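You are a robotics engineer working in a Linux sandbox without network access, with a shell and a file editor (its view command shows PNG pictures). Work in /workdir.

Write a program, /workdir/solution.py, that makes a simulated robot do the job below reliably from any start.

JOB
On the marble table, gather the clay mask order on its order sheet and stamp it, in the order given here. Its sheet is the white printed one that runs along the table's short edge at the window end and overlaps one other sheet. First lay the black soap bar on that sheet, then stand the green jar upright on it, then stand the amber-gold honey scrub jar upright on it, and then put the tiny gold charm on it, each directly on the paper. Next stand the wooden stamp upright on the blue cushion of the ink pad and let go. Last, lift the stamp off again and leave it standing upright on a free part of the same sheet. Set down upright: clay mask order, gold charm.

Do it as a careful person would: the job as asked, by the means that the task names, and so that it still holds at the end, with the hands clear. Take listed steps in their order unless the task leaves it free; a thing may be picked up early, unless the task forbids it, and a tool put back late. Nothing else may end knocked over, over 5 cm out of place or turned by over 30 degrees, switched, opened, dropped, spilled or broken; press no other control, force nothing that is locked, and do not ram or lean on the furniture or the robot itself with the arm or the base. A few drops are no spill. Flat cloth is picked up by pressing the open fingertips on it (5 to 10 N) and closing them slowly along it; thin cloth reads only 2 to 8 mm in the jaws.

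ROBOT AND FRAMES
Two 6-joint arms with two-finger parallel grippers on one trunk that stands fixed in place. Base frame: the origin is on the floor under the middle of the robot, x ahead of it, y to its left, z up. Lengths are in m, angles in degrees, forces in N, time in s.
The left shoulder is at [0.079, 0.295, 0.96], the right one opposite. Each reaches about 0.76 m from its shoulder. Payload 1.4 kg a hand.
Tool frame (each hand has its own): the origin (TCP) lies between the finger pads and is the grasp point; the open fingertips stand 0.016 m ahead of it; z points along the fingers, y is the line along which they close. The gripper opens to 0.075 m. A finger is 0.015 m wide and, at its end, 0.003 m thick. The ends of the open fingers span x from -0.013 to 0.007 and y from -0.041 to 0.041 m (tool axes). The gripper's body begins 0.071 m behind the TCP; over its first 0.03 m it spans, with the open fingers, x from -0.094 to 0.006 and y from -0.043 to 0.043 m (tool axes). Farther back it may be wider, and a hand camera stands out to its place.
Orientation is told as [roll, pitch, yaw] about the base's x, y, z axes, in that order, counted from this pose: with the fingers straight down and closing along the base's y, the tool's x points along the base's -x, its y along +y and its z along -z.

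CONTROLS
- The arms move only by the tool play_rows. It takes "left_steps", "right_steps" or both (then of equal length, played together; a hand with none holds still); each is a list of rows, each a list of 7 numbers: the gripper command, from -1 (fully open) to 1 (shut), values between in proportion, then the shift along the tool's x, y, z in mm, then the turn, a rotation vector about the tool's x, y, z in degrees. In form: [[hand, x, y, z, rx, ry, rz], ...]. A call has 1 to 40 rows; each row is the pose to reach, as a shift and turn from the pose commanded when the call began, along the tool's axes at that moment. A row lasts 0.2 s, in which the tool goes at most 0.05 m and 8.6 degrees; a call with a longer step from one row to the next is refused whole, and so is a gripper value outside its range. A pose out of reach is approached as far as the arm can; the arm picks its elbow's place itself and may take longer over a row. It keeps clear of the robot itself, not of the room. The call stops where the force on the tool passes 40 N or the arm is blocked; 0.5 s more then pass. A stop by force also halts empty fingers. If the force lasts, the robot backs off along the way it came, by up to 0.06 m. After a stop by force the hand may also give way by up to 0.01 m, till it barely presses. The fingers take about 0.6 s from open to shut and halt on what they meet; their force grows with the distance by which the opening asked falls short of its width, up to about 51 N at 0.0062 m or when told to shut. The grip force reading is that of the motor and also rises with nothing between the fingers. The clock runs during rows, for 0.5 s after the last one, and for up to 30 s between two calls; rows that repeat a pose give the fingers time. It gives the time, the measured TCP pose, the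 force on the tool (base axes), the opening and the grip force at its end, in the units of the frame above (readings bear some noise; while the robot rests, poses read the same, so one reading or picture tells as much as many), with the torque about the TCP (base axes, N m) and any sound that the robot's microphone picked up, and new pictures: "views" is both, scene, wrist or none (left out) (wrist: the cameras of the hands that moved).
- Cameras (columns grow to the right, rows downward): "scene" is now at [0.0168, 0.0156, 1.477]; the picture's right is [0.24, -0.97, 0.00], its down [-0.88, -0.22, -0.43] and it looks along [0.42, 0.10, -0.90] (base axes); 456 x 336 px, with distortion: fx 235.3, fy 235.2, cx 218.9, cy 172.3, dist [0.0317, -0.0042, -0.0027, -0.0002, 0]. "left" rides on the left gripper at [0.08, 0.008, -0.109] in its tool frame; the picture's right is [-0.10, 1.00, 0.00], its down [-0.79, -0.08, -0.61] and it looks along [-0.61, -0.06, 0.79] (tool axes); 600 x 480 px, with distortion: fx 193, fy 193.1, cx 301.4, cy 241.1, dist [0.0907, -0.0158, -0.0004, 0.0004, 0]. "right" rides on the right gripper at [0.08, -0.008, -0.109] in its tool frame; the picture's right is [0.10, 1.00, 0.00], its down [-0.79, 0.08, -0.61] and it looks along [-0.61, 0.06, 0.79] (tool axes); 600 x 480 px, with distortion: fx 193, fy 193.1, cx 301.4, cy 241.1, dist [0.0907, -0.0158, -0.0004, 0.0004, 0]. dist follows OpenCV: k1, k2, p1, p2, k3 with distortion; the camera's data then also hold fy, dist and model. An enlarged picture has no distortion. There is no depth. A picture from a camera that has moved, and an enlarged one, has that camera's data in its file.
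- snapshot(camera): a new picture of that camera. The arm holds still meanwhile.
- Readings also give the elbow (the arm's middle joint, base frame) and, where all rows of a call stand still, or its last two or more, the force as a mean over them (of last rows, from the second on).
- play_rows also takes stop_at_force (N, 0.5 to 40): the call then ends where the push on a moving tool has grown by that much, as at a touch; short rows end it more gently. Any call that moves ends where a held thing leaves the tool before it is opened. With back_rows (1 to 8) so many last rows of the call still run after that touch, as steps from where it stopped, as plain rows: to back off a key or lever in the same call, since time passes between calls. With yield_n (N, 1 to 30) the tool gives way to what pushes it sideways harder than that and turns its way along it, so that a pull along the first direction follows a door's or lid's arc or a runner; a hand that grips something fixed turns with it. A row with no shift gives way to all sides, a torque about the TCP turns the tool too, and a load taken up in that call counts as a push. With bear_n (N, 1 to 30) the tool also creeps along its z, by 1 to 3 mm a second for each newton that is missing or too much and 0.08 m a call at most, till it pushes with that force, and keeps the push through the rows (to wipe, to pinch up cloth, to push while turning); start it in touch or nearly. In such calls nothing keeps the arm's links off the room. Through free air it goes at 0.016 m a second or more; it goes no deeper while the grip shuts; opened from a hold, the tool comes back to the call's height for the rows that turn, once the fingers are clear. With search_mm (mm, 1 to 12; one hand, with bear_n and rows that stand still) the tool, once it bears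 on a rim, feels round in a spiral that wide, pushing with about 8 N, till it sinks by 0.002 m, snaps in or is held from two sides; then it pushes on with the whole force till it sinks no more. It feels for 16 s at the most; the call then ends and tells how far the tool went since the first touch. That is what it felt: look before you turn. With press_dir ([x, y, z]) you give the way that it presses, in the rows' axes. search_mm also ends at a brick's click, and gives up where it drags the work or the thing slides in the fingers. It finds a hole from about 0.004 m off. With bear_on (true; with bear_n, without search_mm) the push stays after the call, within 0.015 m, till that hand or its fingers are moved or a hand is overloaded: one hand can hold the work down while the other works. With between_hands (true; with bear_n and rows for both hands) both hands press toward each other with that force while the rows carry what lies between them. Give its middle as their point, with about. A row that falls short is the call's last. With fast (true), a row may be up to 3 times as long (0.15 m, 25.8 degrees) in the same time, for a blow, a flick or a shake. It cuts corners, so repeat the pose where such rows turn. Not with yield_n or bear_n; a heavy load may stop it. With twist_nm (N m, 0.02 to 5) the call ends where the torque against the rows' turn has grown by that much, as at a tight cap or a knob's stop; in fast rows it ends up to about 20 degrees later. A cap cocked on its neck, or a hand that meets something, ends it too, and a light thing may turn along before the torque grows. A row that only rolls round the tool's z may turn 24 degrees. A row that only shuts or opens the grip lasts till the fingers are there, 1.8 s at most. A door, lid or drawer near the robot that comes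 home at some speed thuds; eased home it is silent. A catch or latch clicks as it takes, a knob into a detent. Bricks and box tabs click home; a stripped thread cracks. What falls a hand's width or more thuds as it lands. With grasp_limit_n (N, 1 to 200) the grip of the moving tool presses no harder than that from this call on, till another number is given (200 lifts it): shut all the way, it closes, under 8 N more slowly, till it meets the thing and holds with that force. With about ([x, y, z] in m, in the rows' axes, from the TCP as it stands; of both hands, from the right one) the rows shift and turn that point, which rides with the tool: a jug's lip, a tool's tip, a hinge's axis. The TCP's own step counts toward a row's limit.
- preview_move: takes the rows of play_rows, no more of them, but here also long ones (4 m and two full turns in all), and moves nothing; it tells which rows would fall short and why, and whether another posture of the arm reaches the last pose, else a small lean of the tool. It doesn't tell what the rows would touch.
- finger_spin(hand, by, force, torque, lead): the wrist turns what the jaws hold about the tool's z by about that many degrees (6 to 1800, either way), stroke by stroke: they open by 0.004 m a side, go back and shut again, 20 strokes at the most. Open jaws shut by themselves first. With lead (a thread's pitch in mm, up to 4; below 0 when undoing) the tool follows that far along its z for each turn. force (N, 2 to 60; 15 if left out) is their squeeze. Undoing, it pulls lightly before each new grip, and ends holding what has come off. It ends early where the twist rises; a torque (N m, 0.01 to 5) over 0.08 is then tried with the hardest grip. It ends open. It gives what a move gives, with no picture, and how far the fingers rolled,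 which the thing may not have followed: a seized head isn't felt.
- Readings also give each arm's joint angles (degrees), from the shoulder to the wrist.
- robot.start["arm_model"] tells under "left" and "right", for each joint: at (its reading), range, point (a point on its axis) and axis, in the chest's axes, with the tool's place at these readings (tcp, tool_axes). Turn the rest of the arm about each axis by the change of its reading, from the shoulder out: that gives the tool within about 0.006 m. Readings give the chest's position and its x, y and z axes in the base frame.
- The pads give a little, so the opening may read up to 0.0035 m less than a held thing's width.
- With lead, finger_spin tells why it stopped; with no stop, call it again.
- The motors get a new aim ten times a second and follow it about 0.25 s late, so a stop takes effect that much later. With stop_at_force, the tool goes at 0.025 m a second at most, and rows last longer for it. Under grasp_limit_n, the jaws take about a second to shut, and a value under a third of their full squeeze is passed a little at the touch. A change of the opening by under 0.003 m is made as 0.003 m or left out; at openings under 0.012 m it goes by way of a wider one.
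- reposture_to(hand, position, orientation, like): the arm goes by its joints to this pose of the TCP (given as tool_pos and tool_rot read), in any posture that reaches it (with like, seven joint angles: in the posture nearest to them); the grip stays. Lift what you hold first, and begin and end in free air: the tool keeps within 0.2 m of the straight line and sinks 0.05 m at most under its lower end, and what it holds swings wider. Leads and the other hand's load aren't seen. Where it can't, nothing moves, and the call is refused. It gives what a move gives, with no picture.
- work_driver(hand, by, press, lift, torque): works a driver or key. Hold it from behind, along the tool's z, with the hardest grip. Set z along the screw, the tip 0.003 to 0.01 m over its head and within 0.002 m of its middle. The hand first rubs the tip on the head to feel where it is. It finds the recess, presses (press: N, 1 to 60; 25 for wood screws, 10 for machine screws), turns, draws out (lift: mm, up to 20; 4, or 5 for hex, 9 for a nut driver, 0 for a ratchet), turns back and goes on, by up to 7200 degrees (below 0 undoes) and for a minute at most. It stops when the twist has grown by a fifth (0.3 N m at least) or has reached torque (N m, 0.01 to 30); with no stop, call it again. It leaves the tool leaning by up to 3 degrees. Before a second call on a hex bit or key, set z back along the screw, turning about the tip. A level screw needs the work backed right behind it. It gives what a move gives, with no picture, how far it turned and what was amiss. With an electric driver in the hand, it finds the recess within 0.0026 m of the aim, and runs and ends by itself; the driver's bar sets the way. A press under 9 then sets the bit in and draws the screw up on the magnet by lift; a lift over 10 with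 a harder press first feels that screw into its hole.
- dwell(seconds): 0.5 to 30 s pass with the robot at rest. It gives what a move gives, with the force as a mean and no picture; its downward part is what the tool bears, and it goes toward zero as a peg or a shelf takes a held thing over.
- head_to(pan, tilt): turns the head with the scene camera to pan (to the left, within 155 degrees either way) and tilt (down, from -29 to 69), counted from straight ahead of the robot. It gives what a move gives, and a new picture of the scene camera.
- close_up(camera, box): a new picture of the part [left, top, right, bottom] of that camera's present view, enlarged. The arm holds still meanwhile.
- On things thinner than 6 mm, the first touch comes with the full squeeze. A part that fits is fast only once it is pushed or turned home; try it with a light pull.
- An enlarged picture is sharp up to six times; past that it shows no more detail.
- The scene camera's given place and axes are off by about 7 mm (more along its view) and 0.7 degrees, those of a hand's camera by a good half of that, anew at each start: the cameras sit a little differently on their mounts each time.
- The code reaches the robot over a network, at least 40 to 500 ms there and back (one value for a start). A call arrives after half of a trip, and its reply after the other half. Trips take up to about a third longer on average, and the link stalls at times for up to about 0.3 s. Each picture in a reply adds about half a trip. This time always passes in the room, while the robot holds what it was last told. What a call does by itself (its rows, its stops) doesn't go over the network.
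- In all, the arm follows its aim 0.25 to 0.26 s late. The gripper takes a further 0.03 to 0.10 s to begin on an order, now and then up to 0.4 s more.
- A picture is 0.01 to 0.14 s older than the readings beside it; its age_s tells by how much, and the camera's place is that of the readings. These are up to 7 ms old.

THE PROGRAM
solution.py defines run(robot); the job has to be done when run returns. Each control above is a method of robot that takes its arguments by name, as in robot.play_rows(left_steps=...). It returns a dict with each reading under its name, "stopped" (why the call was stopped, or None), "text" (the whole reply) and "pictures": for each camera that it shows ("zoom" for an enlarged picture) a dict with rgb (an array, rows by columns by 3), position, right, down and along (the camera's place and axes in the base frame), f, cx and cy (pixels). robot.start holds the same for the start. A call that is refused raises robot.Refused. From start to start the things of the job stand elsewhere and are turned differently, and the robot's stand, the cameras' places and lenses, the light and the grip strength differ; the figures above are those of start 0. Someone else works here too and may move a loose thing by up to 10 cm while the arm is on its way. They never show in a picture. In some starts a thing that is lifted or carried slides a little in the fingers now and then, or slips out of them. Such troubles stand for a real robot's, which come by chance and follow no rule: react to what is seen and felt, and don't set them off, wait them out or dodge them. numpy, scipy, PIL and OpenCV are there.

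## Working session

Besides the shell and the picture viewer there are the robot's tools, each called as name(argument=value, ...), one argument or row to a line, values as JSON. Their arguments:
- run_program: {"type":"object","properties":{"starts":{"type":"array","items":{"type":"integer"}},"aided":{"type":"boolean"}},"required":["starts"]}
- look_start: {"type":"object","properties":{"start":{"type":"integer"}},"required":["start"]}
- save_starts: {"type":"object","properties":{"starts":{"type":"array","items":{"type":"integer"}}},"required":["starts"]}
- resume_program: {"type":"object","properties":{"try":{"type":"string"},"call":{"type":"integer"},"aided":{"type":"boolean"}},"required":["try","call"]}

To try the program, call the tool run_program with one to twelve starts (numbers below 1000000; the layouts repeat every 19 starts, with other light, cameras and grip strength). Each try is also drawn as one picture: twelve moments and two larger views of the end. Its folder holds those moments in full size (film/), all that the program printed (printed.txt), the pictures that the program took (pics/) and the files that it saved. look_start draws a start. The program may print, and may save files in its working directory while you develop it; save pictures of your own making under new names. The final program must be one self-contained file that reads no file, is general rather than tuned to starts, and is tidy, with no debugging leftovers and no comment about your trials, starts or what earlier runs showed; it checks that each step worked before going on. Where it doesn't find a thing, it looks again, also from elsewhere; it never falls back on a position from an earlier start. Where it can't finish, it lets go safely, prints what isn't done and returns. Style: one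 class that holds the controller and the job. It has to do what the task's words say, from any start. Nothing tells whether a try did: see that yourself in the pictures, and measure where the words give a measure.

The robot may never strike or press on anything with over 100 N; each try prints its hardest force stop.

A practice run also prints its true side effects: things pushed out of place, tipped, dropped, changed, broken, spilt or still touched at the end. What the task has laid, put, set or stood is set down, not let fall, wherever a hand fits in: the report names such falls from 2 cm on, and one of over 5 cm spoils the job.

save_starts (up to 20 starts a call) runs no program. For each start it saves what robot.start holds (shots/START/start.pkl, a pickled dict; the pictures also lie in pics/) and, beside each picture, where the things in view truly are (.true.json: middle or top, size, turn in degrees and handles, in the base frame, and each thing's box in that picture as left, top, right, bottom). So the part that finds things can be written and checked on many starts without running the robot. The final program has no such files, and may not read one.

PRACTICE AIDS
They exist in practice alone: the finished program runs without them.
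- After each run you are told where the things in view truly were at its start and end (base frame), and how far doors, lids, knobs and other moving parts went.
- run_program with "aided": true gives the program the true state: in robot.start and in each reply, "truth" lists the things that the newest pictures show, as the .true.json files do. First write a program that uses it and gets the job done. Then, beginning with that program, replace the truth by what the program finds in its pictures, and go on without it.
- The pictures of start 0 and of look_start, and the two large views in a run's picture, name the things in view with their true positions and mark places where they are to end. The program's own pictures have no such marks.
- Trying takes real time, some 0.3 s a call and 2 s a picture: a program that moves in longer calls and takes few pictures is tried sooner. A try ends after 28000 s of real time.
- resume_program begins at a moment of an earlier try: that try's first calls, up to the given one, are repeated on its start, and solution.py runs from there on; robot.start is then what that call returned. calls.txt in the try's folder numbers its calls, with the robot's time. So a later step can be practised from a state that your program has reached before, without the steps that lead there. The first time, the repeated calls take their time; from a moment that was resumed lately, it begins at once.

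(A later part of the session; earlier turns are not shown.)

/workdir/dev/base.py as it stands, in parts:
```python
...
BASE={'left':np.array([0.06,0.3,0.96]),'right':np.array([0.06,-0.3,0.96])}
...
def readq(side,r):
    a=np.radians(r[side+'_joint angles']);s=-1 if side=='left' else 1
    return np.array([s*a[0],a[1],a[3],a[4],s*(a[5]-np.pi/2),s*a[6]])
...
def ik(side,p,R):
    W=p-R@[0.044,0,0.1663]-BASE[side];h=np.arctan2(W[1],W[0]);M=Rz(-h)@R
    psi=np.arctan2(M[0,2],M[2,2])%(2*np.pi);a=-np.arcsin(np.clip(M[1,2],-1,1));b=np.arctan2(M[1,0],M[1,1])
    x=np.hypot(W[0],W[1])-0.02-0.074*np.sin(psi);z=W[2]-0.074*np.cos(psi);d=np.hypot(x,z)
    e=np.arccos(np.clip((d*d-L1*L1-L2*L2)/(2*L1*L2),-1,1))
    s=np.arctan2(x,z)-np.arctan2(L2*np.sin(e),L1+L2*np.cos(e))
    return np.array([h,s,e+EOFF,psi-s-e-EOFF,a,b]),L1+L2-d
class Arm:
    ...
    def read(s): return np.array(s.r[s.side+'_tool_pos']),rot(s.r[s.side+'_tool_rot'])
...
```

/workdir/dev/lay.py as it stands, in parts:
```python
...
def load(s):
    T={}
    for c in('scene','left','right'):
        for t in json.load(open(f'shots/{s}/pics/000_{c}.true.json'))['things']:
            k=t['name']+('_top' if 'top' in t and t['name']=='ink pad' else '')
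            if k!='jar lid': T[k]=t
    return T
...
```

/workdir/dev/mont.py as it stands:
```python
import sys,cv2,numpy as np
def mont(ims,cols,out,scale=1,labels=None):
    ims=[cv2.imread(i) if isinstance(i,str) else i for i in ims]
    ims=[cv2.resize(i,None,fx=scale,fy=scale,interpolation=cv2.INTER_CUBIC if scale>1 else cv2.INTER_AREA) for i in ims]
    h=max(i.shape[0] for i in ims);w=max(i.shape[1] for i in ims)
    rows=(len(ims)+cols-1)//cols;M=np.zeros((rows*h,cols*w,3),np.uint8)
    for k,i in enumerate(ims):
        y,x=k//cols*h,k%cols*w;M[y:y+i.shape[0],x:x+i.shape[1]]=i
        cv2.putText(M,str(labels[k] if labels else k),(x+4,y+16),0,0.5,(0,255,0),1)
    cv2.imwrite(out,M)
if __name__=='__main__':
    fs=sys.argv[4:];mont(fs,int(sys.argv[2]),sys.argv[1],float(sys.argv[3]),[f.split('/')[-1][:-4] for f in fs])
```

run_program(
  starts=[19,24],
  aided=true,
)

```text
start 19: the program ran to its end; ended at 270 s after 131 calls; force stops 0; side effects: none; picture: runs/009_start19/film.png
truly, at the start (base frame, m): soap bar middle [0.608, -0.16, 0.772], turned -173.0 degrees; clay mask order sheet middle [0.563, 0.092, 0.76], its own corners [[0.536, 0.271, 0.76], [0.385, 0.126, 0.76], [0.591, -0.088, 0.76], [0.742, 0.058, 0.76]], 100% lying open; clay mask jar middle [0.46, -0.021, 0.784], turned -135.0 degrees; scrub jar middle [0.396, 0.042, 0.786], turned -135.0 degrees; small gold charm middle [0.663, -0.045, 0.769], turned -175.0 degrees; rubber stamp middle [0.45, 0.252, 0.798], turned -35.0 degrees; ink pad top [0.347, 0.137, 0.774], turned 53.0 degrees; ink pad middle [0.318, 0.158, 0.768], turned 53.0 degrees; jar lid middle [0.396, 0.042, 0.809], turned -135.0 degrees; jar lid middle [0.46, -0.021, 0.805], turned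 -135.0 degrees; jar lid middle [0.456, 0.407, 0.807], turned -120.0 degrees; cream jar middle [0.456, 0.407, 0.785], turned -120.0 degrees
truly, at the end (base frame, m): soap bar middle [0.608, -0.16, 0.772], turned -173.0 degrees; clay mask order sheet middle [0.568, 0.093, 0.76], its own corners [[0.535, 0.272, 0.76], [0.388, 0.122, 0.76], [0.601, -0.086, 0.76], [0.748, 0.064, 0.76]], 100% lying open; clay mask jar middle [0.46, -0.021, 0.784], turned -135.0 degrees; scrub jar middle [0.396, 0.042, 0.786], turned -135.0 degrees; small gold charm middle [0.663, -0.045, 0.769], turned -175.0 degrees; rubber stamp middle [0.45, 0.252, 0.798], turned -35.0 degrees; ink pad top [0.347, 0.137, 0.774], turned 53.0 degrees; jar lid middle [0.456, 0.407, 0.807], turned -120.0 degrees; cream jar middle [0.456, 0.407, 0.785], turned -120.0 degrees; ink pad middle [0.318, 0.158, 0.768], turned 53.0 degrees
0.81 [-0.01  0.09  0.14] [ 0.8   1.5  -0.13]
0.82 [ 0.11 -0.02  0.04] [-0.43  0.22 -0.49]
0.83 [-0.19 -0.02 -0.32] [-2.17  0.95 -0.53]
0.77 [-0.02 -0.12  0.01] [-0.01 -0.2  -0.59]
0.77 [ 0.03  0.25 -0.03] [-2.05  0.62 -2.13]
0.7 [-0.01 -0.02 -0.11] [-1.49  0.2   0.32]
0.71 [-0.05  0.04 -0.13] [ 0.88 -0.39 -2.2 ]
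0.65 [-0.03 -0.02 -0.46] [-1.97 -2.61  1.15]

start 24: the program ran to its end; ended at 237 s after 131 calls; force stops 0; side effects: none; picture: runs/009_start24/film.png
truly, at the start (base frame, m): soap bar middle [0.66, -0.247, 0.772], turned -30.0 degrees; clay mask order sheet middle [0.563, 0.021, 0.76], its own corners [[0.536, 0.201, 0.76], [0.385, 0.055, 0.76], [0.591, -0.159, 0.76], [0.742, -0.013, 0.76]], 100% lying open; clay mask jar middle [0.46, -0.092, 0.784], turned -135.0 degrees; scrub jar middle [0.396, -0.028, 0.786], turned -135.0 degrees; small gold charm middle [0.539, -0.172, 0.769], turned 177.0 degrees; rubber stamp middle [0.469, 0.21, 0.798], turned -58.0 degrees; ink pad top [0.286, 0.047, 0.774], turned -45.0 degrees; ink pad middle [0.312, 0.073, 0.768], turned -45.0 degrees; jar lid middle [0.396, -0.028, 0.809], turned -135.0 degrees; jar lid middle [0.46, -0.092, 0.805], turned -135.0 degrees; jar lid middle [0.456, 0.336, 0.807], turned -120.0 degrees; cream jar middle [0.456, 0.336, 0.785], turned -120.0 degrees
truly, at the end (base frame, m): soap bar middle [0.66, -0.247, 0.772], turned -30.0 degrees; clay mask order sheet middle [0.57, 0.022, 0.76], its own corners [[0.539, 0.201, 0.76], [0.391, 0.052, 0.76], [0.601, -0.157, 0.76], [0.749, -0.008, 0.76]], 100% lying open; clay mask jar middle [0.46, -0.092, 0.784], turned -135.0 degrees; scrub jar middle [0.396, -0.028, 0.786], turned -135.0 degrees; small gold charm middle [0.539, -0.172, 0.769], turned 177.0 degrees; rubber stamp middle [0.469, 0.21, 0.798], turned -58.0 degrees; ink pad top [0.286, 0.047, 0.774], turned -45.0 degrees; jar lid middle [0.456, 0.336, 0.807], turned -120.0 degrees; cream jar middle [0.456, 0.336, 0.785], turned -120.0 degrees
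0.8 [ 0.07 -0.25  0.4 ] [-0.34  2.96 -0.58]
0.8 [0.16 0.01 0.17] [1.81 0.49 0.69]
0.82 [-0.35  0.18 -0.64] [-4.53 -1.01 -1.47]
0.83 [-0.12 -0.03 -0.25] [-0.75 -0.49  0.51]
0.7 [0.16 0.2  0.02] [-3.37 -1.37 -0.65]
0.69 [-0.07 -0.11 -0.03] [ 1.06  0.22 -0.18]
0.65 [0.   0.09 0.1 ] [ 0.88 -0.03 -0.58]
0.55 [-0.09  0.05 -0.  ] [-1.71 -2.4  -0.09]
```

```bash
cd /workdir && cat > dev/t8.py <<'EOF'
exec(open('/workdir/dev/lib.py').read())
np.set_printoptions(precision=1,floatmode='fixed',sign=' ')
out=pickle.load(open(sys.argv[1],'rb'))
a,b=int(sys.argv[2]),int(sys.argv[3])
for tag,side,t,s,q,p,F,e in out[a:b]:
    print(str(tag)[:10].ljust(10),side[0],'p',p,'F',np.array(F),'q-t',np.array2string(np.degrees(q-t),precision=2),'s',s.round().astype(int))
EOF
python3 dev/t8.py runs/009_start19/out.pkl 0 24;python3 dev/t8.py runs/009_start19/out.pkl 72 96; python3 dev/t8.py runs/009_start24/out.pkl 48 72
```

```text
high       l p [   0.2    0.8  110.4] F [-6.3  4.1 -0.8] q-t [ 0.08 -0.29  0.42 -0.30 -0.11 -0.16] s [-1  1 -1 -1 -1 -1]
hover      l p [-1.0  1.7 30.5] F [-3.2  1.8  0.8] q-t [ 0.10 -0.23  0.35  0.08 -0.17 -0.07] s [-1  1  1 -1 -1 -1]
12         l p [-0.9  0.1 11.8] F [-1.4  0.8  1.6] q-t [-0.05  0.02  0.06  0.11 -0.07 -0.14] s [-1  1  1 -1  1  0]
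10         l p [-0.1  0.2 10.4] F [-0.3 -0.4  1.6] q-t [-0.00  0.02 -0.13  0.20 -0.08 -0.14] s [-1  1  1 -1  1  0]
8          l p [-1.1  0.4  7.3] F [-2.0  0.0  1.7] q-t [-0.02  0.24 -0.20  0.37 -0.07 -0.14] s [-1  1  1 -1  1  0]
6          l p [-1.5  0.5  5.4] F [-0.6 -0.1  1.4] q-t [-0.03  0.07  0.09  0.20 -0.07 -0.14] s [-1  1  1 -1  1  0]
4          l p [-0.8  0.4  4.0] F [ 0.0  1.3  2.3] q-t [-0.01  0.06 -0.08  0.28 -0.08 -0.14] s [-1  1  1 -1  1  0]
2          l p [-0.8  0.2  3.9] F [-0.1  0.1  3.2] q-t [-0.03 -0.11 -0.21  0.57 -0.07 -0.14] s [-1  1  1 -1  1  0]
0          l p [-0.8  0.4  3.8] F [-0.1  0.2  3.4] q-t [-0.01 -0.29 -0.32  0.87 -0.08 -0.14] s [-1  1  1 -1  1  0]
-2         l p [-0.8  0.4  3.7] F [ 0.3 -0.1  4.2] q-t [-0.01 -0.49 -0.39  1.13 -0.08 -0.14] s [-1  1  1 -1  1  0]
-4         l p [-0.8  0.1  3.5] F [-1.2  0.9  5.0] q-t [-0.04 -0.66 -0.51  1.40 -0.07 -0.14] s [-1  1  1 -1  1  0]
-6         l p [-0.6  0.1  3.5] F [ 1.4  0.3  5.7] q-t [-0.03 -0.85 -0.63  1.68 -0.07 -0.14] s [-1  1  1 -1  1  0]
-8         l p [-0.6  0.1  3.4] F [ 0.9  0.6  6.3] q-t [-0.03 -1.02 -0.76  1.99 -0.07 -0.14] s [-1  1  1 -1  1  0]
-10        l p [-0.6  0.1  3.3] F [ 0.5 -0.4  6.9] q-t [-0.03 -1.24 -0.80  2.23 -0.07 -0.14] s [-1  1  1 -1  1  0]
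-6         l p [-0.1  1.0  4.1] F [ 1.2 -1.5  1.0] q-t [ 0.10 -0.96 -0.57  1.64  0.02  0.16] s [-1 -1 -1  1  1  0]
-2         l p [-0.3  0.3  4.5] F [-3.2  1.7  0.4] q-t [ 0.01 -0.60 -0.41  1.11  0.01  0.16] s [-1 -1 -1  1  1  0]
2          l p [ 0.5  0.3  5.3] F [-1.5  1.0 -0.4] q-t [ 0.04 -0.24 -0.34  0.56  0.00  0.16] s [-1 -1 -1  1  1  0]
6          l p [ 0.2  0.5  5.7] F [ 2.5 -0.6 -1.1] q-t [ 0.05  0.07 -0.07  0.04 -0.00  0.16] s [-1 -1 -1  1  1  0]
10         l p [-1.9  0.7  7.3] F [-0.3 -0.1 -1.7] q-t [-0.02  0.44 -0.07  0.24  0.02  0.16] s [-1 -1 -1  1  1  0]
(0.003, 0) l p [ 2.0  0.5  9.1] F [-4.1  1.8  0.3] q-t [ 0.08 -0.22  0.63 -0.41  0.21  0.03] s [ 1  1 -1  1  1  1]
(0, 0)     l p [-1.4 -0.2  6.6] F [ 8.5 -2.9 -1.8] q-t [-0.03  0.22  0.42 -0.45  0.23  0.16] s [-1 -1  1 -1  1 -1]
(0, 0.003) l p [-1.9  3.2  7.2] F [ 3.7 -1.4 -1.1] q-t [ 0.02  0.15  0.44 -0.28  0.23 -0.08] s [ 1 -1  1 -1  1  1]
(0, 0)     l p [-1.9  0.3  9.2] F [-7.1  4.1  0.8] q-t [ 0.03  0.02  0.22  0.14  0.21 -0.14] s [-1  1 -1  1  1 -1]
up         l p [ -1.4  -0.3 106.9] F [ 0.6  0.4 -1.4] q-t [-0.02  0.33  0.19 -0.02  0.23 -0.04] s [-1 -1 -1  1  1 -1]
high       r p [ -0.9  -1.1 112.5] F [-9.8 -6.1 -0.2] q-t [-0.15 -0.58  0.55 -0.10 -0.34  0.16] s [ 1  1 -1 -1 -1  1]
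hover      r p [-1.4  0.2 31.7] F [ 0.5  0.0  1.9] q-t [-0.06 -0.46  0.51 -0.10 -0.45  0.29] s [ 1  1  1 -1 -1  0]
12         r p [-1.5  0.0 13.0] F [-6.4 -3.3  1.0] q-t [-0.00 -0.39  0.53 -0.10 -0.25  0.03] s [ 1  1 -1 -1 -1 -1]
10         r p [  0.0   0.8  12.9] F [-2.9 -1.6  1.4] q-t [-0.00 -0.45  0.46 -0.46 -0.25  0.03] s [ 1  1 -1 -1 -1 -1]
8          r p [-1.6  0.3  8.7] F [-4.5 -3.0  2.2] q-t [ 0.03 -0.35  0.51 -0.13 -0.26 -0.07] s [ 1  1  0 -1 -1 -1]
6          r p [-0.2  1.5  9.0] F [ 0.8 -0.1  0.9] q-t [ 0.07 -0.43  0.37 -0.36 -0.24 -0.07] s [ 1  1  0 -1 -1 -1]
4          r p [-0.1  1.1  7.0] F [-0.1 -0.2  1.7] q-t [ 0.03 -0.46  0.45 -0.42 -0.25 -0.07] s [ 1  1  1 -1 -1 -1]
2          r p [-0.8 -0.1  4.0] F [-1.2 -0.6  1.9] q-t [-0.05 -0.44  0.43 -0.06 -0.33 -0.17] s [ 1  1  1 -1 -1 -1]
0          r p [-1.1  0.2  1.9] F [-1.0 -1.4  2.5] q-t [-0.02 -0.47  0.51 -0.12 -0.34 -0.07] s [ 1  1  1 -1 -1 -1]
-2         r p [-0.6  0.9  2.0] F [ 0.5  0.6  1.5] q-t [ 0.01 -0.67  0.58 -0.27 -0.35 -0.07] s [ 1  1  1 -1 -1 -1]
-4         r p [ 0.1  1.5  1.5] F [-1.7 -1.3  3.3] q-t [ 0.04 -0.79  0.62 -0.49 -0.33 -0.07] s [ 1  1  1 -1 -1 -1]
-6         r p [ 2.0  1.2  1.7] F [ 0.7  0.9  0.9] q-t [-0.07 -0.92  0.63 -0.84 -0.35 -0.17] s [ 1  1  1 -1 -1 -1]
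-8         r p [ 1.3  2.1  1.2] F [-4.2 -2.5  2.9] q-t [ 0.03 -1.14  0.64 -0.57 -0.36 -0.17] s [ 1  1  1 -1 -1 -1]
-10        r p [ 3.2  3.2  1.1] F [-5.1 -3.1  3.8] q-t [ 0.05 -1.10  0.40 -0.85 -0.33 -0.17] s [ 1  1  1 -1 -1 -1]
-6         r p [ 3.4  3.2  2.2] F [-0.3  0.0  0.0] q-t [ 0.09 -0.68  0.29 -1.16 -0.14 -0.07] s [ 1 -1  1  1 -1 -1]
-2         r p [ 3.1  3.3  2.6] F [ 0.0  0.1 -1.5] q-t [ 0.11 -0.23  0.26 -1.49 -0.15 -0.07] s [ 1 -1  1  1 -1 -1]
2          r p [ 1.0  1.8  3.1] F [ 2.4  1.1 -1.3] q-t [ 0.08 -0.04  0.24 -0.86 -0.14 -0.17] s [ 1 -1  1  1 -1 -1]
6          r p [-0.8  0.8  3.8] F [ 4.1  3.4 -2.1] q-t [-0.01  0.17  0.30 -0.57 -0.45 -0.17] s [ 1 -1  0  1 -1 -1]
10         r p [-2.8 -0.1  4.2] F [-5.0 -1.9 -1.8] q-t [ 0.03  0.47  0.09  0.16 -0.35 -0.17] s [ 1 -1 -1  1 -1 -1]
(0.003, 0) r p [ 1.8  0.1  9.2] F [-5.9 -2.2  1.6] q-t [-0.03 -0.04  0.17  0.04 -0.34 -0.06] s [-1  1 -1  1 -1 -1]
(0, 0)     r p [-2.8 -0.6  4.2] F [ 6.7  2.6 -1.4] q-t [ 0.09  0.42  0.18  0.14  0.06 -0.07] s [ 1 -1  1 -1  1  1]
(0, 0.003) r p [-2.3  1.0  5.4] F [-3.6 -2.8  0.7] q-t [-0.10  0.14  0.57 -0.18 -0.06  0.13] s [ 1  1 -1  1  1  1]
(0, 0)     r p [-3.8 -2.0  4.1] F [ 2.1  1.6 -2.6] q-t [-0.07  0.06  1.00 -0.43 -0.25  0.03] s [-1 -1  1 -1 -1 -1]
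up         r p [ -0.9  -0.1 105.4] F [-0.9 -0.4 -2.8] q-t [-0.03  0.50 -0.19  0.28 -0.24  0.03] s [-1 -1 -1  1 -1 -1]
high       r p [  0.1  -1.6 111.3] F [-2.5 -1.7  0.3] q-t [-0.10 -0.30  0.29 -0.11  0.22  0.12] s [ 1  1 -1 -1  1  1]
hover      r p [  0.4   1.0  30.4] F [ 0.5 -1.1  2.1] q-t [ 0.11  0.07 -0.21  0.06  0.18  0.28] s [ 1  1  1 -1  1  0]
12         r p [  0.4   1.4  13.6] F [ 0.2 -0.5  1.9] q-t [ 0.04 -0.06 -0.22  0.15 -0.21  0.16] s [ 1  1  1 -1 -1  0]
10         r p [-0.6  0.2 10.4] F [-5.5 -1.8  3.3] q-t [-0.06 -0.06 -0.04  0.22 -0.31  0.16] s [ 1  1  1 -1 -1  0]
8          r p [-0.8  1.3  9.5] F [-0.4  0.4  2.4] q-t [ 0.07 -0.19 -0.04  0.30 -0.22  0.16] s [ 1  1  1 -1 -1  0]
6          r p [-1.1  0.7  6.5] F [-1.1  0.7  1.9] q-t [ 0.03 -0.15  0.13  0.14 -0.20  0.16] s [ 1  1  1 -1 -1  0]
4          r p [-2.3 -0.2  3.3] F [-1.9 -0.9  1.4] q-t [-0.03 -0.26  0.57 -0.05 -0.29  0.15] s [ 1  1  1 -1 -1  0]
2          r p [-2.2  0.9  2.7] F [-6.7 -3.1  2.3] q-t [ 0.09 -0.38  0.52 -0.01 -0.19  0.15] s [ 1  1  1 -1 -1  0]
0          r p [-0.8  1.0  2.8] F [-3.7 -0.6  2.7] q-t [ 0.05 -0.56  0.50 -0.18 -0.21  0.16] s [ 1  1  1 -1 -1  0]
-2         r p [ 0.2  1.3  2.5] F [-3.1 -1.3  3.0] q-t [ 0.05 -0.66  0.40 -0.22 -0.21  0.16] s [ 1  1  1 -1 -1  0]
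-4         r p [ 1.3  1.6  2.7] F [-1.9 -0.2  2.3] q-t [ 0.01 -0.83  0.31 -0.24 -0.30  0.16] s [ 1  1  1 -1 -1  0]
-6         r p [ 2.7  1.8  2.0] F [-8.8 -3.1  4.3] q-t [ 0.00 -0.89  0.26 -0.48 -0.20  0.15] s [ 1  1  1 -1 -1  0]
-8         r p [ 3.7  2.7  2.1] F [-5.2 -2.2  4.6] q-t [ 0.05 -1.06  0.22 -0.58 -0.21  0.16] s [ 1  1  1 -1 -1  0]
-10        r p [ 5.5  3.1  1.9] F [-6.0 -2.0  3.8] q-t [ 0.02 -1.09 -0.02 -0.67 -0.20  0.16] s [ 1  1  1 -1 -1  0]
-6         r p [ 4.7  3.1  3.2] F [-1.7 -0.8 -0.8] q-t [ 0.05 -0.74 -0.19 -0.52 -0.21  0.16] s [ 1 -1 -1  1 -1  0]
-2         r p [ 2.7  2.4  3.6] F [-3.1 -0.8  1.0] q-t [ 0.06 -0.32 -0.48  0.11 -0.21  0.16] s [ 1 -1 -1  1 -1  0]
2          r p [ 2.2  2.2  3.9] F [-2.2 -2.0 -1.0] q-t [ 0.07  0.10 -0.43 -0.17 -0.19  0.15] s [ 1 -1 -1  1 -1  0]
6          r p [ 0.8  1.7  4.2] F [ 1.4  0.4 -2.7] q-t [ 0.06  0.51 -0.57  0.06 -0.21  0.16] s [ 1 -1 -1  1 -1  0]
10         r p [-0.7  1.7  5.9] F [ 7.7  2.9 -2.7] q-t [ 0.11  0.65 -0.39  0.06 -0.20  0.15] s [ 1 -1 -1  1 -1  0]
(0.003, 0) r p [ 1.3 -0.1  7.0] F [-6.1 -2.3  0.3] q-t [-0.03  0.07  0.55 -0.45 -0.24  0.15] s [-1  1 -1  1 -1 -1]
(0, 0)     r p [-1.7  0.4  5.5] F [ 7.1  3.0 -1.5] q-t [ 0.03  0.53 -0.16  0.19 -0.20  0.06] s [ 1 -1  1 -1  0  1]
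(0, 0.003) r p [-2.0  1.3  5.3] F [-2.8 -2.1 -0.2] q-t [-0.07  0.37  0.16  0.11  0.11  0.10] s [ 1  1 -1  1  1  1]
(0, 0)     r p [-0.8 -0.2  5.8] F [ 5.1  3.2 -1.4] q-t [-0.08  0.54 -0.19  0.06 -0.30  0.06] s [-1 -1  1 -1 -1 -1]
up         r p [ -0.2  -0.7 104.4] F [-1.4 -0.4 -2.0] q-t [-0.15  0.78 -0.39  0.28 -0.31 -0.04] s [-1 -1 -1  1 -1 -1]
```

```bash
cd /workdir && cat > dev/t9.py <<'EOF'
exec(open('/workdir/dev/lib.py').read())
import base
import matplotlib
EOF
cat > dev/t9.py <<'EOF'
exec(open('/workdir/dev/lib.py').read())
import base
np.set_printoptions(precision=2,floatmode='fixed',sign=' ')
for s in(19,24):
    out=pickle.load(open(f'runs/009_start{s}/out.pkl','rb'))
    print(s,[[round(float(out[k+i][5][2]),1) for i in(7,8,9,10)] for k in range(0,len(out),24)])
for s in (19,7,4):
    log=pickle.load(open(f'runs/006_start{s}/log.pkl','rb'))
    for side in('left','right'):
        W=[w for w in log['wrist'] if w[0]==side]
        C=np.array([base.ik(side,p,R)[0] for _,p,R,r in W]);Q=np.array([base.readq(side,r) for _,p,R,r in W])
        D=np.diff(C,axis=0);E=np.degrees(C-Q)[1:];Q=Q[1:];P=np.array([np.hypot(*(p-base.BASE[side])[:2]) for _,p,R,r in W])[1:]
        line=[]
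        for j in range(6):
            m=np.abs(D[:,j])>0.05;sg=np.sign(D[m,j]);A=np.c_[sg,sg*(P[m]-0.5),np.ones(m.sum())]
            x=np.linalg.lstsq(A,E[m,j],rcond=None)[0];line.append(f'{x}~{(E[m,j]-A@x).std():.2f}')
        print(s,side[0],*line)
EOF
python3 dev/t9.py; grep -o '"name": "small gold charm[^}]*' shots/2/pics/*.true.json
```

```text
19 [[3.9, 3.8, 3.7, 3.5], [2.8, 2.8, 2.6, 2.4], [3.4, 2.0, 2.0, 1.7], [4.0, 1.9, 2.0, 1.5]]
24 [[3.3, 3.1, 2.9, 2.7], [3.0, 2.9, 2.9, 2.6], [2.7, 2.8, 2.5, 2.7], [2.5, 2.4, 2.3, 2.0]]
19 l [ 0.07 -0.32 -0.04]~0.14 [ 0.77  2.65 -0.20]~0.28 [ 0.57  2.54  0.19]~0.55 [ 0.48  1.14 -0.09]~0.40 [ 0.44  0.91 -0.09]~0.12 [ 0.39  0.09 -0.05]~0.17
19 r [ 0.13 -0.31 -0.14]~0.20 [ 0.70  1.25 -0.02]~0.30 [ 0.42  0.19 -0.12]~0.43 [ 0.01 -2.05  0.06]~0.31 [ 0.33 -0.29  0.06]~0.17 [ 0.28 -1.08 -0.06]~0.15
7 l [ 0.05 -1.23 -0.02]~0.14 [ 0.85  2.39  0.09]~0.29 [ 0.78  1.70 -0.33]~0.43 [ 0.38  1.46  0.12]~0.29 [ 0.36  0.19  0.03]~0.19 [ 0.37 -0.18  0.01]~0.20
7 r [ 0.05 -0.30 -0.08]~0.14 [ 0.71  0.87 -0.09]~0.39 [ 0.39  0.26 -0.16]~0.58 [ 0.38  0.36  0.14]~0.38 [ 0.37  0.52 -0.15]~0.14 [ 0.28  0.65 -0.02]~0.16
4 l [ 0.10 -0.61 -0.00]~0.13 [ 0.90  3.40 -0.11]~0.30 [ 0.63  2.54 -0.04]~0.45 [ 0.34 -0.45  0.09]~0.39 [ 0.42  0.12 -0.04]~0.14 [ 0.23 -0.66  0.08]~0.16
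4 r [ 0.09 -0.89 -0.06]~0.14 [ 0.58  0.49  0.00]~0.33 [ 0.11 -1.64 -0.17]~0.64 [ 0.29 -0.61  0.15]~0.40 [ 0.35 -0.05  0.01]~0.15 [ 0.25 -1.06  0.01]~0.15
shots/2/pics/000_left.true.json:"name": "small gold charm", "centre": [0.573, -0.12, 0.769], "size": [0.011, 0.011, 0.019], "yaw": 159.0, "tilt": 0, "foot_top_z": [0.76, 0.779], "box": [183, 275, 189, 283]
shots/2/pics/000_right.true.json:"name": "small gold charm", "centre": [0.573, -0.12, 0.769], "size": [0.011, 0.011, 0.019], "yaw": 159.0, "tilt": 0, "foot_top_z": [0.76, 0.779], "box": [421, 289, 429, 297]
shots/2/pics/000_scene.true.json:"name": "small gold charm", "centre": [0.573, -0.12, 0.769], "size": [0.011, 0.011, 0.019], "yaw": 159.0, "tilt": 0, "foot_top_z": [0.76, 0.779]
```

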